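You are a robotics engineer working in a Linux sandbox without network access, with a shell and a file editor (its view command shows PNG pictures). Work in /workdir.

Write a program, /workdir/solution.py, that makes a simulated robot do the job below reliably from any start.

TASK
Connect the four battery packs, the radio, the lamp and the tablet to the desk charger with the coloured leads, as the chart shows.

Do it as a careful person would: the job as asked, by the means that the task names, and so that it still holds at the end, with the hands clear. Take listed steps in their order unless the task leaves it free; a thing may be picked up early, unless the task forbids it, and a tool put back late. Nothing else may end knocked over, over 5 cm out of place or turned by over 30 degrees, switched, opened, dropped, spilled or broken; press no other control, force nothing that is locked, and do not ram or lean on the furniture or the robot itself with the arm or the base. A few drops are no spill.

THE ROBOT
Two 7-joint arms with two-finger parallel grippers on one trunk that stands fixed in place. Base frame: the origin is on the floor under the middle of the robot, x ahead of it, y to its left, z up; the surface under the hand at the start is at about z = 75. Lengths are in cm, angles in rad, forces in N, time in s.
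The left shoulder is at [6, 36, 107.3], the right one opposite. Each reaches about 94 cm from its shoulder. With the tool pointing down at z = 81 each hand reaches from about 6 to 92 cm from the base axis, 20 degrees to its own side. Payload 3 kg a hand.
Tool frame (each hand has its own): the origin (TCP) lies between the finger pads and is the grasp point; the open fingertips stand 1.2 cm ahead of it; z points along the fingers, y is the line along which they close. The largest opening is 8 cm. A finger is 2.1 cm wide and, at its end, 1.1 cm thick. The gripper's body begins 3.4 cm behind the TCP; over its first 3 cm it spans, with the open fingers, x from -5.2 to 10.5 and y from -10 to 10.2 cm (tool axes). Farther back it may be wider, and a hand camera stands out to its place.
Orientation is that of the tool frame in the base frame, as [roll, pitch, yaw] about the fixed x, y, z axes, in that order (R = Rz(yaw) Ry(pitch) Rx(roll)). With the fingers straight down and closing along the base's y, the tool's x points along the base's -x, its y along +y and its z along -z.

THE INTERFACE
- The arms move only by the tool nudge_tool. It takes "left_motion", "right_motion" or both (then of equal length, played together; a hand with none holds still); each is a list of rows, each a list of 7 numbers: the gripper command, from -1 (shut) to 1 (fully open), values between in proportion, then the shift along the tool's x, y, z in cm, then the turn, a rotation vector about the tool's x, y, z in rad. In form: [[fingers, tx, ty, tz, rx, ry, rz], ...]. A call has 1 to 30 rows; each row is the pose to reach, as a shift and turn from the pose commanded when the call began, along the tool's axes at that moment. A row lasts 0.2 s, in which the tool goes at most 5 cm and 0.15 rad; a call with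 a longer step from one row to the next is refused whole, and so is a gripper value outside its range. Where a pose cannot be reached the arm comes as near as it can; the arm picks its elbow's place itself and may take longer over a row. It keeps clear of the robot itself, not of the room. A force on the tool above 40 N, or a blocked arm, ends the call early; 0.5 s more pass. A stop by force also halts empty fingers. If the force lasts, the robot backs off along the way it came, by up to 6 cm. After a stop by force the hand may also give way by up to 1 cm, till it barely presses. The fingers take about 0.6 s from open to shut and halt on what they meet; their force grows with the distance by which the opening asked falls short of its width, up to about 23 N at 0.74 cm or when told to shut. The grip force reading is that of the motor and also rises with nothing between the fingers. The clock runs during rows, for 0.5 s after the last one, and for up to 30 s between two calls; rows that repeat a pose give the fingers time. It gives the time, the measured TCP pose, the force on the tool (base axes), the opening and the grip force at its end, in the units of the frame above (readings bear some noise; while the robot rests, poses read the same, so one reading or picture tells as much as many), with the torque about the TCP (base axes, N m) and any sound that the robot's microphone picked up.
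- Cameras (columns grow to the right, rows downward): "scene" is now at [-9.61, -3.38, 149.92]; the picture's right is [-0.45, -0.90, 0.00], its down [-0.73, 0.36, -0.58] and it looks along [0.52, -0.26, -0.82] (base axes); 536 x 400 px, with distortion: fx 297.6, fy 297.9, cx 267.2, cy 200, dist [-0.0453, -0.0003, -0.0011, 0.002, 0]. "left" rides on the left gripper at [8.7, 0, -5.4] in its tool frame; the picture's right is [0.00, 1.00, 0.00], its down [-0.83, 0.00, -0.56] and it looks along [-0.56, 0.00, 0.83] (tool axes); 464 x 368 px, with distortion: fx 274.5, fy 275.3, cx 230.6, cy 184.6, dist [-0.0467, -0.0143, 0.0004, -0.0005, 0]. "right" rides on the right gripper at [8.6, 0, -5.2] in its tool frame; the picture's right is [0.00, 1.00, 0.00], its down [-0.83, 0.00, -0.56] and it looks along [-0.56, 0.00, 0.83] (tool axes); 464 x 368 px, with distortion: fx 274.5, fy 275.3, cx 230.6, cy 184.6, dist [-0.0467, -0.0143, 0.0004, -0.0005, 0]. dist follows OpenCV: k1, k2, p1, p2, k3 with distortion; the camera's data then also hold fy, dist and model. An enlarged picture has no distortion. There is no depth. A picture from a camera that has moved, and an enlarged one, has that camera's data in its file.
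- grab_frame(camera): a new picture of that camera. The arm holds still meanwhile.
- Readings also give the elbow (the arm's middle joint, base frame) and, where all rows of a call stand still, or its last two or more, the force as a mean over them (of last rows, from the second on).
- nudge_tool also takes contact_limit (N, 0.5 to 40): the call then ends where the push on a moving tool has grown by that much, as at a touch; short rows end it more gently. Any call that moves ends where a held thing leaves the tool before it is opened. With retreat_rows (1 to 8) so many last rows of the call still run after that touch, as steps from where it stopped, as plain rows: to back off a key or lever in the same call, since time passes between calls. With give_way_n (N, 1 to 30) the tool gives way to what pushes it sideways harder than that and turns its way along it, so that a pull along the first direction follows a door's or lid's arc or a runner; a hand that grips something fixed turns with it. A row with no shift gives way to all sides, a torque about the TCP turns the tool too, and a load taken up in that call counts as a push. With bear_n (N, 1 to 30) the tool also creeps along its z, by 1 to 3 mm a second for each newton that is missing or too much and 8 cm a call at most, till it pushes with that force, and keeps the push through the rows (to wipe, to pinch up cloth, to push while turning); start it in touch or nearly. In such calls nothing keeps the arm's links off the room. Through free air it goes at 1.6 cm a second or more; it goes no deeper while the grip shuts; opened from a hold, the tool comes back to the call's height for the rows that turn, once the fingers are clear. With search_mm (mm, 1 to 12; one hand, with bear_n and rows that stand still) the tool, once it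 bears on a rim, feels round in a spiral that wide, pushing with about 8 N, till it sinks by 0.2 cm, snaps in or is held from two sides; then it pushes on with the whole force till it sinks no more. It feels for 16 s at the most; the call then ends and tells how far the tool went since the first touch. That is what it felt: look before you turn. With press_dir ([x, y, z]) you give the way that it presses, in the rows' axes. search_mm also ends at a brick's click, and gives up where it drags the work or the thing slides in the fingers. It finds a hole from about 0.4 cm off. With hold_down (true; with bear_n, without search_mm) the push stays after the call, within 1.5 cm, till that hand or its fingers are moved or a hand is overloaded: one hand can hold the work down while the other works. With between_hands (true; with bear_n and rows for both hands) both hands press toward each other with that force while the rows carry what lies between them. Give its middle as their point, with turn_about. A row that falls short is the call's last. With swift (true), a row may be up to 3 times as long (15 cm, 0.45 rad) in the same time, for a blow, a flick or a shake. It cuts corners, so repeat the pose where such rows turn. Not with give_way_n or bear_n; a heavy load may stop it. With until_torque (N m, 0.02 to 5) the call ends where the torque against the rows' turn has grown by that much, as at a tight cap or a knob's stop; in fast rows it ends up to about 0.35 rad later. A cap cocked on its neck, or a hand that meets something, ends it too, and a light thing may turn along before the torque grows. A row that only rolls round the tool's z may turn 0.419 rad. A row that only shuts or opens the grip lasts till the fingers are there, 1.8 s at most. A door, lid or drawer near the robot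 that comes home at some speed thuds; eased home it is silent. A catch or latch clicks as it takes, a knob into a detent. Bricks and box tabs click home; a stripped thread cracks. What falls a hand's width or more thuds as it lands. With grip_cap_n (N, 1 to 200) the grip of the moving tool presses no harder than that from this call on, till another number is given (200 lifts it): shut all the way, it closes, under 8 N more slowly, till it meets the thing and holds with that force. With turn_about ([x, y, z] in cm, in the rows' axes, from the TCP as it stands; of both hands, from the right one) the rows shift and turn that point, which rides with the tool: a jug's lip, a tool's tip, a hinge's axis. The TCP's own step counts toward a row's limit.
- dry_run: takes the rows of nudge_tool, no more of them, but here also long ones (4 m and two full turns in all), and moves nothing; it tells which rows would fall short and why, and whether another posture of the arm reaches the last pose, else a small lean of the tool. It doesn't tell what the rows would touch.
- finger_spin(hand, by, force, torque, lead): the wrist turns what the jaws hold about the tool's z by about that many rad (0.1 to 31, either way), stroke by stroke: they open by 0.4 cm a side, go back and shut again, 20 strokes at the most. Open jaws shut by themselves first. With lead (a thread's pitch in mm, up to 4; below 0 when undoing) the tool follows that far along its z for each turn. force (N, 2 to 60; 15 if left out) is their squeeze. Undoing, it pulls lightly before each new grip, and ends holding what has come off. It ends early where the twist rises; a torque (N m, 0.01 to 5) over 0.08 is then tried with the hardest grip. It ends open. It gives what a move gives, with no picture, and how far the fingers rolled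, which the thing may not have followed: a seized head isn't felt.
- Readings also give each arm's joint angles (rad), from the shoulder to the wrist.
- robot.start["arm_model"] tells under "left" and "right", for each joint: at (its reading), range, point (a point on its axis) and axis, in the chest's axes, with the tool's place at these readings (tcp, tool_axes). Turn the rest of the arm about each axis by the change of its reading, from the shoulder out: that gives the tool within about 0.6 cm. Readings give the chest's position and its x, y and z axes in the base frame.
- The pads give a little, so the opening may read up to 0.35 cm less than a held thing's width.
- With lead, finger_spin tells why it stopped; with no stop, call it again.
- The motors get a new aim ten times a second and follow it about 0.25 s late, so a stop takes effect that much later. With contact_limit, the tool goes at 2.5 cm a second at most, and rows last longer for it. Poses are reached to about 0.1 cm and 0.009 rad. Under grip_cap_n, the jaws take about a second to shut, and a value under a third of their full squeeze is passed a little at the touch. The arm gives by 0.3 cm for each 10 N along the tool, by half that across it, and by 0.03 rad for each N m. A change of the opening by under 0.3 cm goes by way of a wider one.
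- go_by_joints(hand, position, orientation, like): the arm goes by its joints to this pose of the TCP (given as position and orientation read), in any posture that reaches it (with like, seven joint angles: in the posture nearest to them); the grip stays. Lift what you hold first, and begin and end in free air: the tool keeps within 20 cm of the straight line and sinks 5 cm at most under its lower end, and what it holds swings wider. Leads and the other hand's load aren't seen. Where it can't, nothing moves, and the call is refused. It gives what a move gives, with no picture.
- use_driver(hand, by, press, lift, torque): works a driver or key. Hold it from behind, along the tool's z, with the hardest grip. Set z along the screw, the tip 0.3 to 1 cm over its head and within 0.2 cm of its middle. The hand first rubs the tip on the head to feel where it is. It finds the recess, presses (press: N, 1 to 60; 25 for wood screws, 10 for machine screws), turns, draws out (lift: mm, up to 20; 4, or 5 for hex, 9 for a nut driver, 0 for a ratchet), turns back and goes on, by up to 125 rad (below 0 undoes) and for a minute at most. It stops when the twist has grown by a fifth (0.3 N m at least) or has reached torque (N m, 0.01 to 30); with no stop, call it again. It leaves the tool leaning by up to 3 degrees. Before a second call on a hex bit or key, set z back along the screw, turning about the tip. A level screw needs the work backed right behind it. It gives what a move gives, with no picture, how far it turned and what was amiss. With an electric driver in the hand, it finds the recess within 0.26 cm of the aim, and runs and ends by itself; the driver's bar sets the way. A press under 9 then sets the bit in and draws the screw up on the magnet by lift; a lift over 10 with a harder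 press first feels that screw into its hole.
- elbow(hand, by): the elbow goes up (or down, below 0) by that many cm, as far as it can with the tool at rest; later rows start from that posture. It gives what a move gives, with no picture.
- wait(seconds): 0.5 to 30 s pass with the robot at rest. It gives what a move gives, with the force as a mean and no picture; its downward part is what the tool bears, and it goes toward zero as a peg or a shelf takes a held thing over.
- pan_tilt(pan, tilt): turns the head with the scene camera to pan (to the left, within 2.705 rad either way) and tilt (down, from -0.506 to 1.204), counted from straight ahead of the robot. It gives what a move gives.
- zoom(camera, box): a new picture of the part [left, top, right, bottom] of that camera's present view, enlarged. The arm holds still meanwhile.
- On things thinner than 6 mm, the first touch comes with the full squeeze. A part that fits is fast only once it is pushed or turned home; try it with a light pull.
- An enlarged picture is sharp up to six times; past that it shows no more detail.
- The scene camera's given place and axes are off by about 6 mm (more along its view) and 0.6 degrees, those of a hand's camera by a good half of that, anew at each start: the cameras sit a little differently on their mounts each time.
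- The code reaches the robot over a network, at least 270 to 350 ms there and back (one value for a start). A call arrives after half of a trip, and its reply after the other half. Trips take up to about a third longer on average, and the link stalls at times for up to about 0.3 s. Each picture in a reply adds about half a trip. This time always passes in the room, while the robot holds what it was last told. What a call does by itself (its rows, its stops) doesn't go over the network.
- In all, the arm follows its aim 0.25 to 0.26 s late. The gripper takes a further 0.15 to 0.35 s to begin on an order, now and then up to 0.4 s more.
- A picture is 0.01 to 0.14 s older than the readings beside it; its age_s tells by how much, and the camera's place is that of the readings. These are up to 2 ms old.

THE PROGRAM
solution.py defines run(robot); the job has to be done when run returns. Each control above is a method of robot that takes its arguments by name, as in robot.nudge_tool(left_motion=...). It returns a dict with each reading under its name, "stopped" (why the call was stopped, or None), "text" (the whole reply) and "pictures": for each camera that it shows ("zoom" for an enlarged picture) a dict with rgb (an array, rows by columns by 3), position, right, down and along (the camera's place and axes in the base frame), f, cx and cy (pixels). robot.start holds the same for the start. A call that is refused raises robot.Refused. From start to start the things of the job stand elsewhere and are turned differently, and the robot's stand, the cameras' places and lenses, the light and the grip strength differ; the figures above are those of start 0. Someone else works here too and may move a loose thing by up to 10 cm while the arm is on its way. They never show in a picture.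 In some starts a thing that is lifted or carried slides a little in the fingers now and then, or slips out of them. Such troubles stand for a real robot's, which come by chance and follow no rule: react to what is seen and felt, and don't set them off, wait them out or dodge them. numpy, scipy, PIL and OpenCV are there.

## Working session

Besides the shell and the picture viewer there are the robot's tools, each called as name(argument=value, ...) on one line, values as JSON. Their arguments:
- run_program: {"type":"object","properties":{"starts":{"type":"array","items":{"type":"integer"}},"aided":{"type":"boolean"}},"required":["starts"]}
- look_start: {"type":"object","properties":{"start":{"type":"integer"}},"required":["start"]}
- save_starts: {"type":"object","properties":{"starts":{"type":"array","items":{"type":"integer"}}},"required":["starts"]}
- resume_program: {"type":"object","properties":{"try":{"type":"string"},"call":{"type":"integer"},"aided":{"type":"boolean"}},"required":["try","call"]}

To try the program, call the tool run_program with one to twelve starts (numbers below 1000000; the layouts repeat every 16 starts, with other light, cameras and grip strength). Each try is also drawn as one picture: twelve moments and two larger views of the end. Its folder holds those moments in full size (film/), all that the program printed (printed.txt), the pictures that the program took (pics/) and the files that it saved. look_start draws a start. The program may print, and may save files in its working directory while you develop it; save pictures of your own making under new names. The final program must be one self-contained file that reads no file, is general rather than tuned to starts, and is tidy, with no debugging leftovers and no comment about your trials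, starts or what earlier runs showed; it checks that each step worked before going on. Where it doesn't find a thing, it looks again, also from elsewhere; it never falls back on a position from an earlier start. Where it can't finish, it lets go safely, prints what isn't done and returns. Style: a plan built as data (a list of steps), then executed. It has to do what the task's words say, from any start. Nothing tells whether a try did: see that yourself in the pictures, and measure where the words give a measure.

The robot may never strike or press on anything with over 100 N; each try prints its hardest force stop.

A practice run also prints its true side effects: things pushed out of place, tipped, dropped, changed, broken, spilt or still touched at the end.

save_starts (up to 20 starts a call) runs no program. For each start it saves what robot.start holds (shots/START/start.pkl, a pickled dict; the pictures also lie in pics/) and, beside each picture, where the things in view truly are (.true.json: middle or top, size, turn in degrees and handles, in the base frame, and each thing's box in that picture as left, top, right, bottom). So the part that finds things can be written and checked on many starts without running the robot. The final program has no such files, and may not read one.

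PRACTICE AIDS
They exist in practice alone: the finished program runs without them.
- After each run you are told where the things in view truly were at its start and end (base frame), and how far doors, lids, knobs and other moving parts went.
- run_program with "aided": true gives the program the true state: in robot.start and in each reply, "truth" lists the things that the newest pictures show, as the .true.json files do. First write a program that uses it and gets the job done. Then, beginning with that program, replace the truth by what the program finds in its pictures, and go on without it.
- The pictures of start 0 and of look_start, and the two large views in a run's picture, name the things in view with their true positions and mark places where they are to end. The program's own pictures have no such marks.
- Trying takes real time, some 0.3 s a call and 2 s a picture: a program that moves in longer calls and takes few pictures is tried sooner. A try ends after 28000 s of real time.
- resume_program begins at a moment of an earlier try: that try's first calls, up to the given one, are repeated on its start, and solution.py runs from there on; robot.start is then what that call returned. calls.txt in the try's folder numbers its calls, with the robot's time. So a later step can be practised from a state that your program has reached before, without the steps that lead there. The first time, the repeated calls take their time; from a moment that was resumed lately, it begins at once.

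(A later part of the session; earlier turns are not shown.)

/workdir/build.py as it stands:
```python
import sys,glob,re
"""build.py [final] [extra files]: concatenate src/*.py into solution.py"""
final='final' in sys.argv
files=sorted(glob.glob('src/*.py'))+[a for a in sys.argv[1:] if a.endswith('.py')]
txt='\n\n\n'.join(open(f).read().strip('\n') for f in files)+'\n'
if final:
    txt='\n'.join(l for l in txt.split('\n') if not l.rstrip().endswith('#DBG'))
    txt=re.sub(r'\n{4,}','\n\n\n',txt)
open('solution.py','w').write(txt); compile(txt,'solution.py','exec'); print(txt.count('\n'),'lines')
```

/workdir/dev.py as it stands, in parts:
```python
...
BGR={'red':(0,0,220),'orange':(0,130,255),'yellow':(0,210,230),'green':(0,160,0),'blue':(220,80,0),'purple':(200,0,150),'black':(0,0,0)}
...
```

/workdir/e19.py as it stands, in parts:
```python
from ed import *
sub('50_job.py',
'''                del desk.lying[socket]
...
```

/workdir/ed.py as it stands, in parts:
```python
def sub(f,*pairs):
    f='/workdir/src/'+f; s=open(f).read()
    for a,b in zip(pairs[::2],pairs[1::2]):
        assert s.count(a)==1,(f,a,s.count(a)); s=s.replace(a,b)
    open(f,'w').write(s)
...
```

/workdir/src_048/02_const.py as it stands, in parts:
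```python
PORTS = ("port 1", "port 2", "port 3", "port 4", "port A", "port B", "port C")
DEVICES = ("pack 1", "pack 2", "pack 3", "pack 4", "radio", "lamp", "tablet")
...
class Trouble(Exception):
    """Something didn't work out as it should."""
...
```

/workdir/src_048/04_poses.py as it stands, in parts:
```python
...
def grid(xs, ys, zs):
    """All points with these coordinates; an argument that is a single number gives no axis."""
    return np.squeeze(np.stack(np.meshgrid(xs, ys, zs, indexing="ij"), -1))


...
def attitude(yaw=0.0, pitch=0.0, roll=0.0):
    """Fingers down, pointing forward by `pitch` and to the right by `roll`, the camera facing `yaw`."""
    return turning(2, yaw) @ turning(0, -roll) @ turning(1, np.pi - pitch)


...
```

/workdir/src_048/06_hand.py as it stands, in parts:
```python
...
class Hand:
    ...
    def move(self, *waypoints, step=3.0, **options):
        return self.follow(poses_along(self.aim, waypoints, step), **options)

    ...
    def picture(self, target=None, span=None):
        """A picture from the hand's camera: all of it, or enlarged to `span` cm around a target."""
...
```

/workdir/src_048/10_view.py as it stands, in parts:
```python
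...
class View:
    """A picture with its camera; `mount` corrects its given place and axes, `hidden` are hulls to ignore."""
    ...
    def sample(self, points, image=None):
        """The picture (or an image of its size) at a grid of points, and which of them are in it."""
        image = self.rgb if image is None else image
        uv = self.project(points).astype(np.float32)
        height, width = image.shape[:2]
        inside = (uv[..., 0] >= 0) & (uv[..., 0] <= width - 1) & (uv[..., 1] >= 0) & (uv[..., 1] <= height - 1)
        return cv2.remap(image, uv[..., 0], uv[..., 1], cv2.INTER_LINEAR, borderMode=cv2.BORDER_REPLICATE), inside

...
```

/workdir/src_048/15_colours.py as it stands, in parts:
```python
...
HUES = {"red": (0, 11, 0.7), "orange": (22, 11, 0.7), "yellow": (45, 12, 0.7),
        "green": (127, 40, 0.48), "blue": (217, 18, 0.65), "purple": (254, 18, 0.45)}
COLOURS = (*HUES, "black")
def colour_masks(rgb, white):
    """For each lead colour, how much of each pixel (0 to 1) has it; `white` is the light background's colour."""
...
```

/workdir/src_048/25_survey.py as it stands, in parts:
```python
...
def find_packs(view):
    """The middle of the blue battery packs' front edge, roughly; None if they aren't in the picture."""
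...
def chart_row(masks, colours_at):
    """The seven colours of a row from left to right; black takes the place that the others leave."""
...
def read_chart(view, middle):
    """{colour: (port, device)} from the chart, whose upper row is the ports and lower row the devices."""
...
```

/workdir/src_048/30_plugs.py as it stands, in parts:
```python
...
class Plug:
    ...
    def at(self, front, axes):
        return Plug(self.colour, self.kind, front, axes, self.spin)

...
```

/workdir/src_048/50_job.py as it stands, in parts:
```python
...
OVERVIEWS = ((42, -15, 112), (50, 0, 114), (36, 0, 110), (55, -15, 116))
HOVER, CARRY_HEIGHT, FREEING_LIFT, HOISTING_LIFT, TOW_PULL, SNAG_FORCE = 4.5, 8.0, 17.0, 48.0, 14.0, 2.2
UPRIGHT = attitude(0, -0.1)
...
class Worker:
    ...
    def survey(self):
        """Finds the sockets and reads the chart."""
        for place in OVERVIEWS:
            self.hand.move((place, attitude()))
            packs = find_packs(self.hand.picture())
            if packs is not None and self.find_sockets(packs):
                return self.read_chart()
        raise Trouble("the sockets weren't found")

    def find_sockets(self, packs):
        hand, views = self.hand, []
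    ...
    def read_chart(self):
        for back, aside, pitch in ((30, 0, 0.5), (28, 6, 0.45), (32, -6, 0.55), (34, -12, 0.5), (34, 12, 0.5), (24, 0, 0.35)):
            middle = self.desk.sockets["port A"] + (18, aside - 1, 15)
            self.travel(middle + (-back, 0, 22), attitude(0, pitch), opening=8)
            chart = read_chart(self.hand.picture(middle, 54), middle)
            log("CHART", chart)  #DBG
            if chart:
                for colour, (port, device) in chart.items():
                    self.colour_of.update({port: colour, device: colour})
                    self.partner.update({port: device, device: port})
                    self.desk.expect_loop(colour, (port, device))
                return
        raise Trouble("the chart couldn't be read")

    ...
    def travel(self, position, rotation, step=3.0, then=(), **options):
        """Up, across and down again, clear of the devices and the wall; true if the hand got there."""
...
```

```bash
cd /workdir && ls runs/048_start428/pics | tail -8; grep -n "def read_chart" -B75 -A45 src/25_survey.py | sed -n 1,175p; cat dev.py; cat src/15_colours.py
```

```text
045_zoom.json
045_zoom.png
048_zoom.json
048_zoom.png
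052_zoom.json
052_zoom.png
059_zoom.json
059_zoom.png
33-        return np.concatenate(parts)
34-
35-    unknowns = np.r_[mount, np.ravel([np.mean([s["point"] for s in g], 0) for g in groups])]
36-    scale = np.r_[[0.1] * 3, [0.005] * 3, [0.1] * 3 * len(groups)]
37-    for loss in ("soft_l1", "cauchy"):
38-        fit = least_squares(misfit, unknowns, loss=loss, x_scale=scale)
39-        unknowns = fit.x
40-    log("calibrate", (unknowns[:6] * [1, 1, 1, 1000, 1000, 1000]), "sd", np.sqrt(np.diag(np.linalg.inv(fit.jac.T @ fit.jac)))[[0, 1, 2, 6, 7, 8]], "res", np.percentile(np.abs(misfit(unknowns)[6 + len(groups):]), [50, 90, 100]) * 0.02)  #DBG
41-    misfit(unknowns)
42-    return unknowns[:6], unknowns[6:].reshape(-1, 3)
43-
44-
45-def name_sockets(groups, places):
46-    """Names by kind, order and the colour of the face around them; None unless all stand out clearly."""
47-    counts = {"pack": 4, "port": 4, "usb": 3, "radio": 1, "lamp": 1, "tablet": 1}
48-    found = {owner: [] for owner in counts}
49-    faces = [np.median([s["face"] for s in group], 0) for group in groups]
50-    for group, place, face in zip(groups, places, faces):
51-        if group[0]["kind"] == "round":
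52-            owner = "pack" if face[2] > 1.5 * face[0] else "port"
53-        elif group[0]["kind"] == "flat":
54-            owner = "usb"
55-        elif face[0] > 1.6 * face[2]:
56-            owner = "radio"
57-        else:
58-            owner = "lamp" if face.mean() < 0.5 * np.max(np.mean(faces, 1)) else "tablet"
59-        found[owner].append((sum(s["score"] for s in group), place))
60-    log("sockets", {k: len(v) for k, v in found.items()}, [len(g) for g in groups], [round(float(g[0]["score"]), 2) for g in groups])  #DBG
61-    chosen = []
62-    for owner, count in counts.items():
63-        ranked = sorted(found[owner], key=lambda socket: -socket[0])
64-        if len(ranked) < count or len(ranked) > count and ranked[count][0] > 0.6 * ranked[count - 1][0]:
65-            return None
66-        row = sorted((place for _, place in ranked[:count]), key=lambda place: -place[1])
67-        if count > 1 and np.ptp(np.diff(row, axis=0)[:, 1]) > 0.3:
68-            return None
69-        chosen += row
70-    return dict(zip(DEVICES[:4] + PORTS + DEVICES[4:], chosen))
71-
72-
73-def find_packs(view):
74-    """The middle of the blue battery packs' front edge, roughly; None if they aren't in the picture."""
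75-    red, green, blue = np.moveaxis(view.rgb, -1, 0)
76-    mask = ((blue > 1.5 * red) & (blue > 1.3 * green) & (blue > 35)).astype(np.uint8)
77-    mask = cv2.morphologyEx(mask, cv2.MORPH_OPEN, np.ones((3, 3)))
78-    mask = cv2.morphologyEx(mask, cv2.MORPH_CLOSE, np.ones((9, 9)))
79-    _, labels, stats, _ = cv2.connectedComponentsWithStats(mask)
80-    for label in 1 + np.argsort(-stats[1:, cv2.CC_STAT_AREA])[:3]:
81-        rows, cols = np.nonzero(labels == label)
82-        points = view.on_plane(np.c_[cols, rows], 2, TABLE + 0.5)
83-        front = np.percentile(points[:, 0], 3)
84-        right, left = np.percentile(points[points[:, 0] < front + 2.5, 1], [3, 97])
85-        if 10 < left - right < 16 and rows.min() > 3:
86-            return np.array([front - 0.3, (left + right) / 2, TABLE])
87-    return None
88-
89-
90-# ---------------------------------------------------------------- chart
91-
92-def chart_row(masks, colours_at):
93-    """The seven colours of a row from left to right; black takes the place that the others leave."""
94-    order = sorted(colours_at, key=lambda colour: colours_at[colour][0])
95-    spots = np.array([colours_at[colour] for colour in order])
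96-    gaps = np.diff(spots[:, 0])
97-    pitch = np.median(gaps)
98-    if np.ptp(spots[:, 1]) > 0.8 * pitch or gaps.min() < 0.7 * pitch or gaps.max() > 2.4 * pitch:
99-        return None
100-    free = np.nonzero(gaps > 1.5 * pitch)[0] + 1
101-    if len(free) == 0:
102-        darkness = ndimage.uniform_filter(masks["black"], int(pitch))
103-        first, last = ndimage.map_coordinates(darkness, (spots[[0, -1]] + [(-pitch, 0), (pitch, 0)]).T, order=0)
104-        free = [0] * int(first > 3 * last + 0.01) + [len(order)] * int(last > 3 * first + 0.01)
105-    return order[:free[0]] + ["black"] + order[free[0]:] if len(free) == 1 else None
106-
107-
108:def read_chart(view, middle):
109-    """{colour: (port, device)} from the chart, whose upper row is the ports and lower row the devices."""
110-    step = 0.1
111-    sheet, seen = view.sample(grid(middle[0], middle[1] + np.arange(28, -28, -step), middle[2] + np.arange(16, -12, -step)))
112-    light = sheet[seen].mean(-1)
113-    masks = colour_masks(sheet * seen[..., None] + 255.0 * ~seen[..., None],
114-                         np.median(sheet[seen][light >= np.percentile(light, 70)], 0))
115-    upper, lower = {}, {}
116-    for colour in HUES:
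117-        mask = masks[colour] > 0.35
118-        labels, count = ndimage.label(ndimage.binary_dilation(mask, iterations=12))
119-        if count == 0:
120-            return None
121-        across, down = np.nonzero(mask & (labels == 1 + np.argmax(ndimage.sum(mask, labels, range(1, count + 1)))))
122-        top, bottom = np.percentile(down, [0.5, 99.5])
123-        if (bottom - top) * step < 9:
124-            return None
125-        for row, chosen in ((upper, down < top + 2.3 / step), (lower, down > bottom - 3.2 / step)):
126-            row[colour] = np.array([np.percentile(at[chosen], [4, 96]).mean() for at in (across, down)])
127-    upper, lower = chart_row(masks, upper), chart_row(masks, lower)
128-    if upper is None or lower is None or set(upper[:4]) != set(lower[:4]):
129-        return None
130-    return {colour: (PORTS[upper.index(colour)], DEVICES[lower.index(colour)]) for colour in COLOURS}
import glob,pickle,re,sys,json,time
for f in sorted(glob.glob('/workdir/src/*.py')): exec(compile(open(f).read(),f,'exec'))
np.set_printoptions(precision=3,suppress=True,linewidth=200)
def L(s,n,run='009'): return list(pickle.load(open(f'runs/{run}_start{s}/{n}.pkl','rb'))['pictures'].values())[0]
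def rough(s): return [float(x) for x in re.search(r'ROUGH (\S+) (\S+)',open(f'runs/009_start{s}/printed.txt').read()).groups()]
S9=(0,2,5,7,8,10,13,14)
def draw(v,plugs,k=2,gain=1.5):
    im=cv2.resize(np.clip(v.rgb*gain,0,255).astype(np.uint8)[...,::-1],None,fx=k,fy=k,interpolation=cv2.INTER_CUBIC)
    for p in plugs:
        h=cv2.convexHull(((v.project(p.corners())+.5)*k-.5).round().astype(np.int32)); cv2.polylines(im,[h],True,(255,255,255),1)
        u=(v.project(p.point(1.5))*k).astype(int); cv2.putText(im,f'{p.kind[0]}{p.match:.2f}',(int(u[0])-20,int(u[1])+8),0,.45,(0,255,255),1)
    return im
def picfile(d,n): return [f for f in sorted(glob.glob(f'runs/{d}/pics/*.png'),key=lambda f:int(f.split('/')[-1].split('_')[0])) if '/000_' not in f][n]
def V(d,n):
    p,m,h=pickle.load(open(f'runs/{d}/pics.pkl','rb'))[n]
    return View(dict(p,rgb=cv2.imread(picfile(d,n))[...,::-1]),m,h)
def state(s):
    d=f'runs/0{19 if s<8 else 20}_start{s}'
    w=Worker.__new__(Worker); w.desk=Desk(pickle.load(open(d+'/desk.pkl','rb'))[1]); st,leads=pickle.load(open(d+'/state.pkl','rb'))
    w.desk.leads={c:np.pad(l,((0,0),(0,max(0,w.desk.table.shape[1]-l.shape[1]))))[:,:w.desk.table.shape[1]] for c,l in leads.items()}; w.lying={}; w.colour_of={}; w.partner={}; w.misses=0; w.held=None
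    for k,(c,kind,f,a,m) in st.items(): w.lying[k]=Plug(c,kind,f,a); w.lying[k].match=m
    for colour,(port,device) in {'red': ('port 4', 'pack 3'), 'orange': ('port A', 'lamp'), 'yellow': ('port 3', 'pack 4'), 'green': ('port C', 'tablet'), 'blue': ('port 2', 'pack 1'), 'purple': ('port B', 'radio'), 'black': ('port 1', 'pack 2')}.items():
        w.colour_of.update({port: colour, device: colour}); w.partner.update({port: device, device: port}); w.desk.expect_loop(colour,(port,device))
    return w
BGR={'red':(0,0,220),'orange':(0,130,255),'yellow':(0,210,230),'green':(0,160,0),'blue':(220,80,0),'purple':(200,0,150),'black':(0,0,0)}
def mapimg(w,k=0.5):
    d=w.desk; im=np.full((*d.table.shape[:2],3),235.,np.float32)
    for c in COLOURS[::-1]: a=d.leads[c][...,None]; im=im*(1-a)+a*np.array(BGR[c])
    im=np.pad(im,((0,12),(0,0),(0,0)),constant_values=180).astype(np.uint8)
    for s,p in d.sockets.items(): cv2.circle(im,(int((p[1]-d.table[0,0,1])*10),im.shape[0]-7),6,BGR[w.colour_of[s]],-1)
    return cv2.resize(im[::-1,::-1],None,fx=k,fy=k,interpolation=cv2.INTER_AREA)
# ---------------------------------------------------------------- colours

# hue, how far it may be off (degrees), full saturation
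HUES = {"red": (0, 11, 0.7), "orange": (22, 11, 0.7), "yellow": (45, 12, 0.7),
        "green": (127, 40, 0.48), "blue": (217, 18, 0.65), "purple": (254, 18, 0.45)}
COLOURS = (*HUES, "black")


def colour_masks(rgb, white):
    """For each lead colour, how much of each pixel (0 to 1) has it; `white` is the light background's colour."""
    red, green, blue = np.moveaxis(rgb / np.asarray(white, np.float32), -1, 0)
    warm, fresh = red - (green + blue) / 2, (green - blue) * 0.866
    value = np.maximum(np.maximum(red, green), blue)
    hue, chroma = np.degrees(np.arctan2(fresh, warm)), np.hypot(warm, fresh)
    saturation = chroma / (value + 0.05)
    masks = {}
    for colour, (middle, reach, full) in HUES.items():
        off = np.abs((hue - middle + 180) % 360 - 180)
        masks[colour] = (np.clip((saturation / full - 0.2) / 0.6, 0, 1) * np.clip((reach - off) / 4 + 0.5, 0, 1)
                         * np.clip((chroma - 0.05) / 0.05, 0, 1))
    masks["black"] = np.clip((0.52 - value) / 0.24, 0, 1) * np.clip((0.13 - chroma) / 0.05, 0, 1)
    return masks
```

```bash
cd /workdir && cat runs/048_start428/pics/052_zoom.json; python - <<'E'
import cv2,numpy as np
ims=[cv2.imread(f'runs/048_start428/pics/{n}_zoom.png') for n in ('052','059')]
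print([i.shape for i in ims])
h=max(i.shape[0] for i in ims)
cv2.imwrite('m.png',np.hstack([np.pad(i,((0,h-i.shape[0]),(0,0),(0,0))) for i in ims]))
E
sed -n 1,60p src/10_view.py; grep -c "CHART None" runs/0[2-4]*/log.txt | grep -v ":0"
```

```text
{"position": [34.47, -28.19, 116.32], "right": [0.0029, 1.0, 0.0038], "down": [0.4545, -0.0047, 0.8908], "along": [0.8908, -0.0009, -0.4545], "f": 379.6, "cx": 231.7, "cy": 205.6, "age_s": 0.019}[(374, 464, 3), (374, 464, 3)]
# ---------------------------------------------------------------- pictures

class View:
    """A picture with its camera; `mount` corrects its given place and axes, `hidden` are hulls to ignore."""

    def __init__(self, picture, mount, hidden):
        self.picture, self.hidden = picture, hidden
        self.rgb = np.asarray(picture["rgb"], np.float32)
        self.focal = np.array([picture["f"], picture.get("fy", picture["f"])], float)
        self.centre = np.array([picture["cx"], picture["cy"]], float)
        dist = picture.get("dist")
        self.dist = np.zeros(5) if dist is None else np.asarray(dist, float)
        self.set_mount(mount)

    def set_mount(self, mount):
        self.mount = mount  #DBG
        axes = np.array([self.picture[k] for k in ("right", "down", "along")], float).T
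        self.position = np.asarray(self.picture["position"], float) + axes @ mount[:3]
        self.axes = axes @ Rotation.from_rotvec(mount[3:6]).as_matrix()

    def project(self, points):
        q = (np.asarray(points, float) - self.position) @ self.axes
        depth = np.maximum(q[..., 2], 0.5)
        x, y = q[..., 0] / depth, q[..., 1] / depth
        k1, k2, p1, p2, k3 = self.dist
        r2 = np.minimum(x * x + y * y, 1.6)
        gain = 1 + r2 * (k1 + r2 * (k2 + r2 * k3))
        xd = x * gain + 2 * p1 * x * y + p2 * (r2 + 2 * x * x)
        yd = y * gain + 2 * p2 * x * y + p1 * (r2 + 2 * y * y)
        return np.stack([xd, yd], -1) * self.focal + self.centre

    def rays(self, pixels):
        matrix = np.array([[self.focal[0], 0, self.centre[0]], [0, self.focal[1], self.centre[1]], [0, 0, 1]])
        xy = cv2.undistortPoints(np.asarray(pixels, float).reshape(-1, 1, 2), matrix, self.dist)[:, 0]
        return np.c_[xy, np.ones(len(xy))] @ self.axes.T

    def on_plane(self, pixels, axis, value):
        """Where the pixels' rays meet the plane `coordinate[axis] == value`."""
        rays = self.rays(pixels)
        return self.position + rays * ((value - self.position[axis]) / rays[:, axis])[:, None]

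    def sample(self, points, image=None):
        """The picture (or an image of its size) at a grid of points, and which of them are in it."""
        image = self.rgb if image is None else image
        uv = self.project(points).astype(np.float32)
        height, width = image.shape[:2]
        inside = (uv[..., 0] >= 0) & (uv[..., 0] <= width - 1) & (uv[..., 1] >= 0) & (uv[..., 1] <= height - 1)
        return cv2.remap(image, uv[..., 0], uv[..., 1], cv2.INTER_LINEAR, borderMode=cv2.BORDER_REPLICATE), inside

    def mask_of(self, hulls):
        mask = np.zeros(self.rgb.shape[:2], np.float32)
        for corners in hulls:
            if ((corners - self.position) @ self.axes[:, 2]).min() > 1:
                cv2.fillConvexPoly(mask, cv2.convexHull(self.project(corners).round().astype(np.int32)), 1.0)
        return mask

    def sort_colours(self, tint, table):
        """Works out the colour masks; `tint` is the table's colour in this camera, `table` are points on it."""
        self.blocked = self.mask_of(self.hidden)
        shade, seen = self.sample(table)
runs/020_start10/log.txt:4
runs/031_start151/log.txt:1
runs/032_start204/log.txt:1
```

View /workdir/m.png

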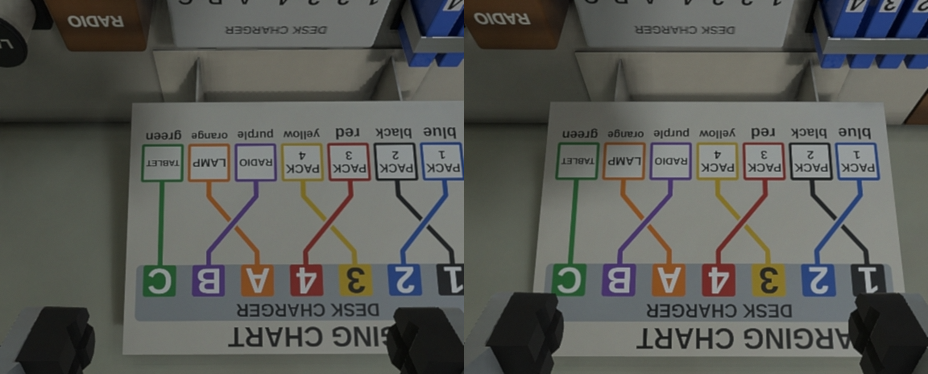

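```bash
cd /workdir && cat > t_chart.py <<'E'
exec(open('dev.py').read())
def load(d,n):
    p=json.load(open(f'runs/{d}/pics/{n}.json')); p['rgb']=cv2.imread(f'runs/{d}/pics/{n}.png')[...,::-1]
    return View(p,np.zeros(6),[])
import inspect
portA=np.array([56.5,-26.7,78.6])
for n,aside in (('052_zoom',0),('059_zoom',6)):
    view=load('048_start428',n); print(view.position)
    middle=portA+(18,aside-1,15)
    step=.1
    sheet, seen = view.sample(grid(middle[0], middle[1] + np.arange(28, -28, -step), middle[2] + np.arange(16, -12, -step)))
    light = sheet[seen].mean(-1)
    white=np.median(sheet[seen][light >= np.percentile(light, 70)], 0); print('white',white)
    masks = colour_masks(sheet * seen[..., None] + 255.0 * ~seen[..., None], white)
    upper, lower = {}, {}
    im=np.zeros(sheet.shape,np.uint8)+255
    for colour in HUES:
        mask = masks[colour] > 0.35
        im[mask]=BGR[colour]
        labels, count = ndimage.label(ndimage.binary_dilation(mask, iterations=12))
        across, down = np.nonzero(mask & (labels == 1 + np.argmax(ndimage.sum(mask, labels, range(1, count + 1)))))
        top, bottom = np.percentile(down, [0.5, 99.5])
        for row, chosen in ((upper, down < top + 2.3 / step), (lower, down > bottom - 3.2 / step)):
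            row[colour] = np.array([np.percentile(at[chosen], [4, 96]).mean() for at in (across, down)])
        print(colour,top,bottom,upper[colour],lower[colour])
    print(chart_row(masks, upper), chart_row(masks, lower), read_chart(view,middle))
    cv2.imwrite(f'm_{aside}.png',np.vstack([np.clip(sheet*1.7,0,255).astype(np.uint8)[...,::-1].transpose(1,0,2),im.transpose(1,0,2)]))
cv2.imwrite('m.png',np.hstack([cv2.imread('m_0.png'),cv2.imread('m_6.png')]))
E
python t_chart.py; grep -h "DESK" -A3 runs/032_start204/log.txt | head -8
```

```text
[ 34.47 -28.19 116.32]
white [125.326 127.844 123.781]
red 31.0 227.0 [206.   41.5] [137.  212.5]
orange 30.0 227.0 [258.5  40.5] [314.5 212.5]
yellow 30.0 227.0 [153.5  41.5] [196.  212.5]
green 30.0 227.0 [363.5  40.5] [373.  212.5]
blue 30.0 228.0 [101.  41.] [ 24. 214.]
purple 30.0 227.0 [311.  41.] [255.  212.5]
None ['blue', 'black', 'red', 'yellow', 'purple', 'orange', 'green'] None
[ 36.15 -22.19 116.65]
white [134.289 136.188 132.156]
red 30.0 228.0 [261.68  40.5 ] [199.5 213.5]
orange 30.0 228.0 [314.   40.5] [377.5 213.5]
yellow 30.0 228.0 [209.  41.] [259.  213.5]
green 30.0 228.0 [418.5  41. ] [436.5 213.5]
blue 30.0 229.0 [157.  41.] [ 80.5 214.5]
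purple 29.0 228.0 [366.1  40. ] [318.  213.5]
None ['blue', 'black', 'red', 'yellow', 'purple', 'orange', 'green'] None
DESK [-0.26  0.09 -0.48  0.   -0.01  0.  ] 56.44081122067361 74.9794765403575 [[ 56.43  56.44  56.44  56.45  56.42  56.42  56.43  56.44  56.44  56.45  56.45  56.44  56.45  56.45]
 [  3.7    0.3   -3.1   -6.51 -14.5  -17.4  -20.3  -23.19 -27.1  -30.   -32.9  -41.7  -51.31 -60.69]
 [ 78.58  78.58  78.56  78.56  78.58  78.58  78.58  78.58  78.57  78.57  78.57  78.6   78.58  78.59]]
    92s reach [ 43.44 -50.83  86.7 ] [-0.   0.  -0.1] err [-0.   0.1  0. ] F [-0.7, 0.6, 0.3] w 8.01 q [1.2, 0.9, -1.5, 2.6, 1.1, 1.0, -1.1]  
```

View /workdir/m.png

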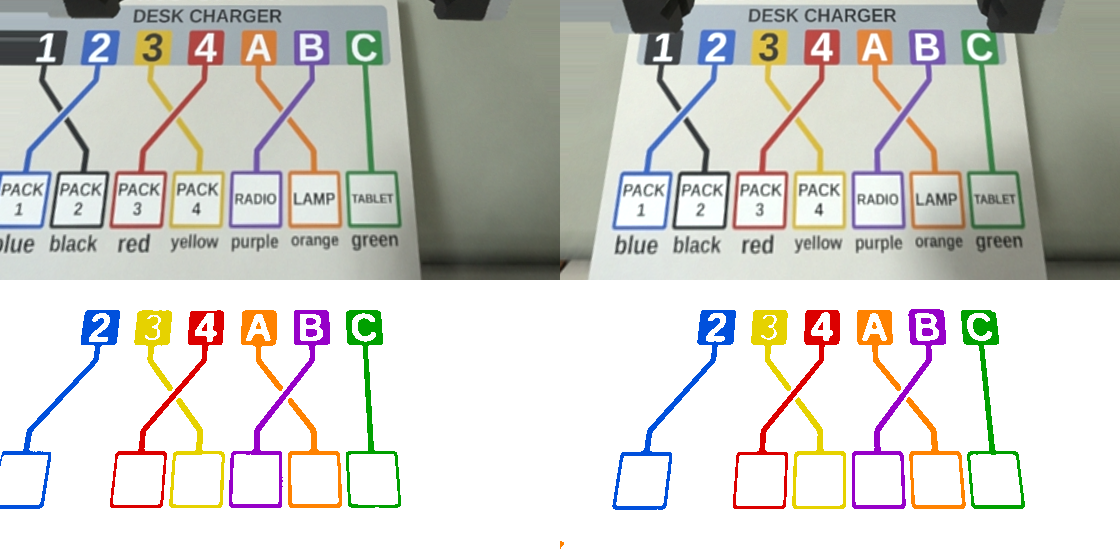

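```bash
cd /workdir && cp src/25_survey.py /tmp/25_old.py && python - <<'E'
from ed import sub
src=open('src/25_survey.py').read()
a=src.index('def chart_row(');b=src.index('def read_chart(')
sub('25_survey.py', src[a:b], '''def chart_rows(ink, colours_at):
    """Each order that a row's colours may have, black in a place that the others leave, and the black ink at that place."""
    order = sorted(colours_at, key=lambda colour: colours_at[colour][0])
    spots = np.array([colours_at[colour] for colour in order])
    gaps = np.diff(spots[:, 0])
    pitch = np.median(gaps)
    wide = list(np.nonzero(gaps > 1.5 * pitch)[0] + 1)
    if np.ptp(spots[:, 1]) > 0.8 * pitch or gaps.min() < 0.7 * pitch or gaps.max() > 2.4 * pitch or len(wide) > 1:
        return []
    free = wide or [0, len(order)]
    places = [spots[at - 1] + (pitch, 0) if at else spots[0] - (pitch, 0) for at in free]
    amounts = ndimage.map_coordinates(ndimage.uniform_filter(ink, int(pitch)), np.transpose(places), order=0)
    return [(order[:at] + ["black"] + order[at:], amount) for at, amount in zip(free, amounts)]


''', '''    upper, lower = chart_row(masks, upper), chart_row(masks, lower)
    if upper is None or lower is None or set(upper[:4]) != set(lower[:4]):
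        return None
    return {colour: (PORTS[upper.index(colour)], DEVICES[lower.index(colour)]) for colour in COLOURS}
''', '''    ink = ndimage.white_tophat(masks["black"], size=int(2 / step))  # strokes, not shadows or fingers
    readings = sorted((above + below, ports, devices) for ports, above in chart_rows(ink, upper)
                      for devices, below in chart_rows(ink, lower) if set(ports[:4]) == set(devices[:4]))
    if not readings or len(readings) > 1 and readings[-1][0] < 2 * readings[-2][0] + 0.02:
        return None
    _, ports, devices = readings[-1]
    return {colour: (PORTS[ports.index(colour)], DEVICES[devices.index(colour)]) for colour in COLOURS}
''')
sub('50_job.py', '''        for place in OVERVIEWS:
            self.hand.move((place, attitude()))
            packs = find_packs(self.hand.picture())
            if packs is not None and self.find_sockets(packs):
                return self.read_chart()
        raise Trouble("the sockets weren't found")
''', '''        for place in OVERVIEWS:
            with contextlib.suppress(Awkward):
                self.hand.move((place, attitude()))
                packs = find_packs(self.hand.picture())
                if packs is not None and self.find_sockets(packs):
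                    return self.read_chart()
        raise Trouble("the sockets weren't found")
''', '''        for back, aside, pitch in ((30, 0, 0.5), (28, 6, 0.45), (32, -6, 0.55), (34, -12, 0.5), (34, 12, 0.5), (24, 0, 0.35)):
            middle = self.desk.sockets["port A"] + (18, aside - 1, 15)
            self.travel(middle + (-back, 0, 22), attitude(0, pitch), opening=8)
            chart = read_chart(self.hand.picture(middle, 54), middle)
''', '''        for back, aside, pitch in CHART_VIEWS:
            middle = self.desk.sockets["port A"] + (18, aside - 1, 15)
            try:
                self.travel(middle + (-back, 0, 22), attitude(0, pitch), opening=8)
            except Awkward:
                continue
            chart = read_chart(self.hand.picture(middle, 54), middle)
''', '''HOVER, CARRY_HEIGHT,''', '''# where the chart is looked at from: distance, place beside port A, pitch
CHART_VIEWS = ((30, 0, 0.5), (28, 6, 0.45), (28, -6, 0.45), (32, 12, 0.5), (24, 0, 0.35), (32, -12, 0.5), (24, 9, 0.35))
HOVER, CARRY_HEIGHT,''')
E
grep -n "class Awkward" -A2 src/*.py; cat > t_chart2.py <<'E'
exec(open('dev.py').read())
from multiprocessing import Pool
TRUE={'red': ('port 4', 'pack 3'), 'orange': ('port A', 'lamp'), 'yellow': ('port 3', 'pack 4'), 'green': ('port C', 'tablet'), 'blue': ('port 2', 'pack 1'), 'purple': ('port B', 'radio'), 'black': ('port 1', 'pack 2')}
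def one(d):
    out=[]
    for f in sorted(glob.glob(d+'/pics/0[0-9][0-9]_zoom.json')):
        p=json.load(open(f))
        if p['position'][2]>112 and p['along'][0]>0.8:
            p['rgb']=cv2.imread(f[:-4]+'png')[...,::-1]
            v=View(p,np.zeros(6),[]); m=v.position+((40,0,-22.7) if abs(p['along'][2]+.4545)<.02 else (38.35,0,-23.05))
            r=read_chart(v,m)
            out.append((f,'ok' if r==TRUE else 'none' if r is None else 'WRONG'))
    return out
if __name__=='__main__':
    with Pool(4) as P: R=sum(P.map(one,sorted(glob.glob('runs/0[2-4]*'))),[])
    from collections import Counter
    print(Counter(r for _,r in R)); print([x for x in R if x[1]!='ok'])
E
nproc; time python t_chart2.py
```

```text
src/02_const.py:13:class Awkward(Trouble):
src/02_const.py-14-    """The arm has no safe way to a pose."""
2
Counter({'ok': 167})
[]
real	0m14.572s
user	0m23.412s
sys	0m4.149s
```

```bash
cd /workdir && ls runs/048_start437 ; grep -vE "^[0-9]+ [0-9.]+ s [a-z_]+$" runs/048_start437/calls.txt | head; grep -lE "above 40|over 40|force stop|40 N" runs/0[34]*/log.txt | head -20; grep -hE "stopped" runs/0[34]*/log.txt | sed -E 's/.*stopped( in row [0-9]+)?//' | cut -c1-70 | sort | uniq -c | sort -rn | head
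```

```text
calls.txt
film
film.png
pics
printed.txt
solution.py
runs/031_start191/log.txt
runs/032_start220/log.txt
runs/037_start273/log.txt
runs/037_start284/log.txt
runs/038_start319/log.txt
runs/040_start336/log.txt
runs/040_start344/log.txt
runs/040_start345/log.txt
runs/045_start5/log.txt
   2228  (right hand): the force on the tool changed by as much as was asked; 
     62  (right hand): it sank and bears again, or is held from two sides; the
     13  (right hand): the force on the tool passed its limit at 40 N (the rea
      5  (right hand): the held thing left the tool; the commanded pose is now
      2  (right hand): the arm was blocked (forearm on something outside); the
      1  (right hand): the force on the tool passed its limit at 54 N (the rea
```

```bash
cd /workdir && for f in runs/03[1-9]*/log.txt runs/04*/log.txt; do grep -H -B3 "passed its limit" $f | cut -c6-215; done | head -70
```

```text
031_start191/log.txt-    patch 0.93 lean 5
031_start191/log.txt-    swing 0 0.26 [ 59.58 -54.35  80.23]
031_start191/log.txt-    1282s reach [ 59.6  -54.23  80.32] [-0.11  0.15  0.9 ] err [0.02 0.12 0.09] F [-0.2, -0.4, -1.2] w 1.17 q [0.9, 1.1, -1.1, 2.3, 2.7, 0.8, -2.1]  
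031_start191/log.txt:    1284s push_in [ 62.5  -55.01  79.41] [-0.11  0.15  0.88] err [-0.08  0.19  0.18] F [-1.7, 2.1, 4.0] w 1.17 q [0.9, 1.2, -1.1, 2.2, 2.7, 0.8, -2.0] stopped in row 8 (right hand): the for
032_start220/log.txt-    drag 0 4 [ 35.18 -12.58  76.34] -> [ 29.53 -12.04  75.04] 0.3 0.8
032_start220/log.txt-    496s reach [ 35.28 -12.79  80.83] [ 0.97 -0.    0.01] err [ 0.1  -0.21 -0.01] F [-0.3, -0.1, 1.0] w 1.61 q [-1.0, -0.6, 1.9, 2.7, 1.3, 0.6, -1.2]  
032_start220/log.txt-    498s close_on [ 35.3  -12.65  77.86] [ 0.97 -0.    0.01] err [ 0.12 -0.07  0.09] F [0.1, 0.8, 0.2] w 1.61 q [-1.1, -0.7, 2.1, 2.6, 1.4, 0.6, -1.2]  
032_start220/log.txt:    501s settle [ 35.12 -12.5   76.22] [ 0.96  0.   -0.  ] err [-0.06  0.08 -0.05] F [0.0, -0.5, 0.2] w 1.61 q [-1.2, -0.7, 2.1, 2.6, 1.4, 0.6, -1.3] stopped in row 10 (right hand): the for
037_start273/log.txt-    871s reach [33.68 -9.78 80.83] [0.53 0.   0.  ] err [0.15 0.03 0.07] F [0.4, 0.5, 0.4] w 1.62 q [-1.0, -0.5, 2.0, 2.7, 1.1, 0.5, -0.6]  
037_start273/log.txt-    873s close_on [33.58 -9.77 77.7 ] [0.53 0.   0.  ] err [0.05 0.04 0.01] F [0.5, -0.1, 0.3] w 1.62 q [-1.1, -0.6, 2.2, 2.6, 1.3, 0.5, -0.7]  
037_start273/log.txt-    876s settle [33.51 -9.83 76.53] [ 0.53 -0.   -0.  ] err [-0.02 -0.02  0.09] F [-0.3, 0.8, -0.1] w 1.62 q [-1.2, -0.6, 2.2, 2.6, 1.3, 0.5, -0.7]  
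037_start273/log.txt:    878s settle [33.45 -9.83 76.21] [ 0.53 -0.   -0.  ] err [-0.08 -0.02  0.02] F [0.8, -0.4, -0.3] w 1.62 q [-1.2, -0.6, 2.2, 2.6, 1.4, 0.5, -0.7] stopped in row 7 (right hand): the force 
037_start284/log.txt-    905s settle [ 50.07 -35.86  76.94] [-0.24  0.    0.35] err [-0.    0.09  0.07] F [-0.9, -0.1, -0.4] w 2.29 q [-1.0, 0.6, 0.8, 2.5, -2.0, 0.4, 1.8]  
037_start284/log.txt-    907s settle [ 50.04 -35.96  76.58] [-0.24  0.    0.35] err [-0.03 -0.01 -0.04] F [0.2, -0.5, -0.7] w 2.29 q [-1.0, 0.6, 0.7, 2.5, -2.0, 0.4, 1.8]  
037_start284/log.txt-    touch off [-0.03 -0.01 -0.04]
037_start284/log.txt:    908s close_on [ 50.11 -35.98  76.5 ] [-0.24 -0.    0.35] err [ 0.04 -0.03 -0.12] F [-0.1, 0.5, 0.2] w 1.98 q [-1.0, 0.6, 0.7, 2.5, -2.0, 0.4, 1.8] stopped in row 1 (right hand): the for
038_start319/log.txt-    1269s reach [ 58.65 -25.98  78.2 ] [-0.08  0.    0.2 ] err [ 0.02  0.02 -0.05] F [-0.4, 0.0, -0.6] w 0.97 q [1.2, 0.8, -0.9, 2.2, 1.3, 0.5, -0.6]  
038_start319/log.txt-    1270s reach [ 58.58 -26.02  78.26] [-0.08  0.    0.2 ] err [-0.05 -0.02  0.01] F [-0.7, 0.3, 0.5] w 0.97 q [1.4, 1.0, -1.1, 2.2, 1.5, 0.7, -0.6]  
038_start319/log.txt-    1278s reach [ 42.29 -23.02  78.21] [-0.    0.    0.22] err [0.02 0.02 0.05] F [0.3, 0.1, 0.2] w 0.97 q [1.8, 0.7, -1.0, 2.6, 1.7, 0.5, -0.8]  
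038_start319/log.txt:    1281s lower [ 42.3  -23.06  76.43] [-0.   -0.    0.22] err [ 0.03 -0.02  0.01] F [0.6, 0.5, 1.1] w 0.97 q [1.7, 0.8, -1.0, 2.6, 1.8, 0.5, -0.9] stopped in row 7 (right hand): the force 

038_start319/log.txt-    1472s reach [ 46.11 -35.28  80.74] [-0.36 -0.   -0.  ] err [ 0.06 -0.11 -0.02] F [1.0, -0.1, 0.2] w 1.64 q [1.4, 0.6, -1.2, 2.6, 1.2, 0.6, -0.4]  
038_start319/log.txt-    1474s close_on [ 46.02 -35.27  77.72] [-0.36 -0.   -0.  ] err [-0.03 -0.1   0.03] F [0.2, -0.8, -0.2] w 1.64 q [1.3, 0.7, -1.0, 2.6, 1.3, 0.6, -0.5]  
038_start319/log.txt-    1477s settle [ 46.08 -35.1   76.43] [-0.36 -0.   -0.  ] err [ 0.03  0.07 -0.01] F [0.2, -0.2, 0.5] w 1.64 q [1.2, 0.7, -1.0, 2.5, 1.4, 0.6, -0.5]  
038_start319/log.txt:    1479s settle [ 46.06 -35.22  76.23] [-0.35  0.    0.01] err [ 0.01 -0.05  0.04] F [-0.5, 0.3, 0.4] w 1.64 q [1.2, 0.7, -1.0, 2.5, 1.4, 0.6, -0.6] stopped in row 6 (right hand): the forc

038_start319/log.txt-    1604s settle [ 47.77 -35.97  76.86] [-0.74  0.    0.  ] err [ 0.11  0.08 -0.1 ] F [1.0, -0.6, -0.2] w 2.51 q [1.5, 1.2, -1.2, 2.5, 1.6, 1.1, -0.2]  
038_start319/log.txt-    1606s settle [ 47.67 -36.01  76.81] [-0.74  0.    0.01] err [0.01 0.04 0.1 ] F [0.9, -0.3, 1.8] w 2.51 q [1.5, 1.2, -1.2, 2.5, 1.6, 1.1, -0.2] stopped in row 4 (right hand): the force o
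038_start319/log.txt-    touch off [0.01 0.04 0.1 ]
038_start319/log.txt:    1610s close_on [ 47.66 -35.97  77.1 ] [-0.75  0.    0.01] err [-0.01  0.04  0.29] F [1.5, -0.1, 1.3] w 0.11 q [1.5, 1.2, -1.2, 2.5, 1.6, 1.0, -0.2] stopped in row 1 (right hand): the fo
039_start3/log.txt-    244s settle [50.54 -5.15 77.2 ] [-0.08 -0.    0.21] err [ 0.08 -0.08  0.02] F [0.4, -0.5, -0.7] w 2.29 q [1.7, 1.0, -1.0, 2.2, 1.3, 0.6, -0.1]  
039_start3/log.txt-    246s settle [50.41 -5.15 76.95] [-0.08 -0.    0.2 ] err [-0.05 -0.08  0.02] F [-0.6, 0.4, 0.0] w 2.29 q [1.7, 1.0, -1.0, 2.2, 1.3, 0.6, -0.1]  
039_start3/log.txt-    touch off [-0.05 -0.08  0.02]
039_start3/log.txt:    248s close_on [50.5  -4.97 77.36] [-0.08  0.    0.2 ] err [0.04 0.1  0.43] F [1.2, 0.8, 0.5] w 0.91 q [1.7, 1.0, -1.0, 2.2, 1.3, 0.6, -0.1] stopped in row 1 (right hand): the force on the
040_start336/log.txt-    603s settle [45.45  1.24 77.08] [ 0.35 -0.15  0.35] err [ 0.01  0.04 -0.01] F [0.2, -1.0, 0.3] w 4.32 q [-1.2, -1.0, 2.1, 2.2, 1.9, 0.6, -0.8]  
040_start336/log.txt-    touch off [ 0.01  0.04 -0.01]
040_start336/log.txt-    605s close_on [45.42  1.23 76.95] [ 0.35 -0.15  0.35] err [-0.02  0.03 -0.02] F [-0.1, 0.2, -0.6] w 2.73 q [-1.2, -1.0, 2.1, 2.2, 1.9, 0.6, -0.8]  
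040_start336/log.txt:    606s close_on [45.44  1.26 77.11] [ 0.35 -0.15  0.35] err [0.   0.06 0.24] F [-0.2, 0.3, 3.0] w 1.42 q [-1.2, -1.0, 2.1, 2.2, 1.9, 0.6, -0.8] stopped in row 2 (right hand): the force on
040_start344/log.txt-    1417s settle [ 49.52 -22.71  76.75] [0.09 0.   0.35] err [ 0.09 -0.06 -0.09] F [0.8, -0.3, 0.6] w 2.79 q [1.6, 0.9, -1.0, 2.4, 2.0, 0.5, -1.1]  
040_start344/log.txt-    1418s settle [ 49.51 -22.7   76.7 ] [0.09 0.   0.35] err [ 0.08 -0.05  0.11] F [0.2, 0.1, 1.1] w 2.79 q [1.6, 0.9, -1.0, 2.4, 2.0, 0.5, -1.1] stopped in row 2 (right hand): the force on
040_start344/log.txt-    touch off [ 0.08 -0.05  0.11]
040_start344/log.txt:    1419s close_on [ 49.52 -22.88  77.08] [ 0.09 -0.    0.36] err [ 0.01 -0.18  0.38] F [0.3, -0.8, 1.6] w 0.02 q [1.6, 0.9, -1.0, 2.5, 2.0, 0.5, -1.1] stopped in row 1 (right hand): the fo
040_start345/log.txt-    touch off [-0.02  0.08 -0.02]
040_start345/log.txt-    922s close_on [ 47.33 -52.6   76.88] [0.43 0.08 0.55] err [-0.02  0.08  0.04] F [-0.3, 0.1, -0.2] w 1.79 q [0.7, 0.8, -1.0, 2.5, 2.1, 0.9, -2.4]  
040_start345/log.txt-    924s close_on [ 47.32 -52.69  76.91] [0.43 0.08 0.55] err [-0.03 -0.01  0.08] F [0.5, -0.3, 0.5] w 1.6 q [0.7, 0.8, -1.0, 2.5, 2.1, 0.9, -2.4]  
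040_start345/log.txt:    926s close_on [ 47.18 -52.69  77.19] [0.44 0.08 0.56] err [-0.17 -0.01  0.36] F [-0.9, 0.3, 4.6] w 0.0 q [0.7, 0.8, -1.0, 2.5, 2.1, 0.9, -2.5] stopped in row 3 (right hand): the force o
040_start345/log.txt-    928s pick [ 47.17 -52.67  77.19] [0.44 0.08 0.55] err [-0.01  0.02  0.  ] F [-0.5, -0.5, 0.1] w 2.34 q [0.7, 0.8, -1.0, 2.5, 2.1, 0.9, -2.4]  
040_start345/log.txt-TROUBLE the fingers don't hold it alone
040_start345/log.txt-STEP deliver lamp orange misses 1
040_start345/log.txt:    930s look_down [ 47.04 -53.13  78.87] [0.42 0.09 0.55] err [-0.14 -0.44 -4.13] F [0.4, -0.7, 0.2] w 2.76 q [0.8, 0.7, -1.1, 2.6, 2.0, 0.9, -2.4] stopped in row 3 (right hand): the force
045_start5/log.txt-    PIC 72 look
045_start5/log.txt-    second look green flat [ 51.87 -40.72  75.64] ypr [1.9  0.04 0.13] m0.82 green flat [ 51.85 -40.74  75.7 ] ypr [ 1.92 -0.02  0.47] m0.90
045_start5/log.txt-    grasp green flat [ 51.85 -40.74  75.7 ] ypr [ 1.92 -0.02  0.47] m0.90 ([-0.3, 0.35, 0.08, 1.85, 0.0, 2.0, 0.6], 5.13)
045_start5/log.txt:    1059s close_on [ 51.58 -42.64  80.55] [1.62 0.08 0.35] err [-0.07 -0.1   2.19] F [-2.3, 1.0, 2.0] w 4.4 0.1 q [-2.2, -0.8, 2.0, 2.4, 1.4, 1.1, -2.8] stopped in row 4 (right hand): the for

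045_start5/log.txt-    2082s settle [ 40.42 -64.49  76.79] [-0.51 -0.01  0.3 ] err [-0.1  -0.07  0.05] F [-0.3, -0.2, -0.2] w 3.49 0.1 q [0.6, 0.8, -1.0, 2.5, 1.9, 0.6, -1.5]  
045_start5/log.txt-    2084s settle [ 40.46 -64.5   76.46] [-0.51  0.    0.3 ] err [-0.06 -0.08 -0.03] F [0.5, 0.8, 1.4] w 3.5 0.0 q [0.6, 0.9, -1.0, 2.5, 1.9, 0.6, -1.5]  
045_start5/log.txt-    touch off [-0.06 -0.08 -0.03]
045_start5/log.txt:    2087s close_on [ 40.46 -64.46  76.46] [-0.51  0.    0.3 ] err [-0.06 -0.04 -0.03] F [-0.5, 0.8, 0.6] w 2.02 0.0 q [0.6, 0.9, -1.0, 2.5, 1.9, 0.6, -1.5] stopped in row 2 (right hand): the 
```

```bash
cd /workdir && python build.py final && python names.py; awk 'length>130' solution.py | wc -l; rm -rf src_049; cp -r src src_049; cp solution.py final_049.py; diff final_048.py solution.py
```

```text
2107 lines
unused sort_colours mask
ATTR? self STEP 698
long lines 0
0
561,562c561,562
< def chart_row(masks, colours_at):
<     """The seven colours of a row from left to right; black takes the place that the others leave."""
---
> def chart_rows(ink, colours_at):
>     """Each order that a row's colours may have, black in a place that the others leave, and the black ink at that place."""
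567,574c567,573
<     if np.ptp(spots[:, 1]) > 0.8 * pitch or gaps.min() < 0.7 * pitch or gaps.max() > 2.4 * pitch:
<         return None
<     free = np.nonzero(gaps > 1.5 * pitch)[0] + 1
<     if len(free) == 0:
<         darkness = ndimage.uniform_filter(masks["black"], int(pitch))
<         first, last = ndimage.map_coordinates(darkness, (spots[[0, -1]] + [(-pitch, 0), (pitch, 0)]).T, order=0)
<         free = [0] * int(first > 3 * last + 0.01) + [len(order)] * int(last > 3 * first + 0.01)
<     return order[:free[0]] + ["black"] + order[free[0]:] if len(free) == 1 else None
---
>     wide = list(np.nonzero(gaps > 1.5 * pitch)[0] + 1)
>     if np.ptp(spots[:, 1]) > 0.8 * pitch or gaps.min() < 0.7 * pitch or gaps.max() > 2.4 * pitch or len(wide) > 1:
>         return []
>     free = wide or [0, len(order)]
>     places = [spots[at - 1] + (pitch, 0) if at else spots[0] - (pitch, 0) for at in free]
>     amounts = ndimage.map_coordinates(ndimage.uniform_filter(ink, int(pitch)), np.transpose(places), order=0)
>     return [(order[:at] + ["black"] + order[at:], amount) for at, amount in zip(free, amounts)]
596,597c595,598
<     upper, lower = chart_row(masks, upper), chart_row(masks, lower)
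<     if upper is None or lower is None or set(upper[:4]) != set(lower[:4]):
---
>     ink = ndimage.white_tophat(masks["black"], size=int(2 / step))  # strokes, not shadows or fingers
>     readings = sorted((above + below, ports, devices) for ports, above in chart_rows(ink, upper)
>                       for devices, below in chart_rows(ink, lower) if set(ports[:4]) == set(devices[:4]))
>     if not readings or len(readings) > 1 and readings[-1][0] < 2 * readings[-2][0] + 0.02:
599c600,601
<     return {colour: (PORTS[upper.index(colour)], DEVICES[lower.index(colour)]) for colour in COLOURS}
---
>     _, ports, devices = readings[-1]
>     return {colour: (PORTS[ports.index(colour)], DEVICES[devices.index(colour)]) for colour in COLOURS}
1273a1276,1277
> # where the chart is looked at from: distance, place beside port A, pitch
> CHART_VIEWS = ((30, 0, 0.5), (28, 6, 0.45), (28, -6, 0.45), (32, 12, 0.5), (24, 0, 0.35), (32, -12, 0.5), (24, 9, 0.35))
1325,1328c1329,1333
<             self.hand.move((place, attitude()))
<             packs = find_packs(self.hand.picture())
<             if packs is not None and self.find_sockets(packs):
<                 return self.read_chart()
---
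>             with contextlib.suppress(Awkward):
>                 self.hand.move((place, attitude()))
>                 packs = find_packs(self.hand.picture())
>                 if packs is not None and self.find_sockets(packs):
>                     return self.read_chart()
1363c1368
<         for back, aside, pitch in ((30, 0, 0.5), (28, 6, 0.45), (32, -6, 0.55), (34, -12, 0.5), (34, 12, 0.5), (24, 0, 0.35)):
---
>         for back, aside, pitch in CHART_VIEWS:
1365c1370,1373
<             self.travel(middle + (-back, 0, 22), attitude(0, pitch), opening=8)
---
>             try:
>                 self.travel(middle + (-back, 0, 22), attitude(0, pitch), opening=8)
>             except Awkward:
>                 continue
```

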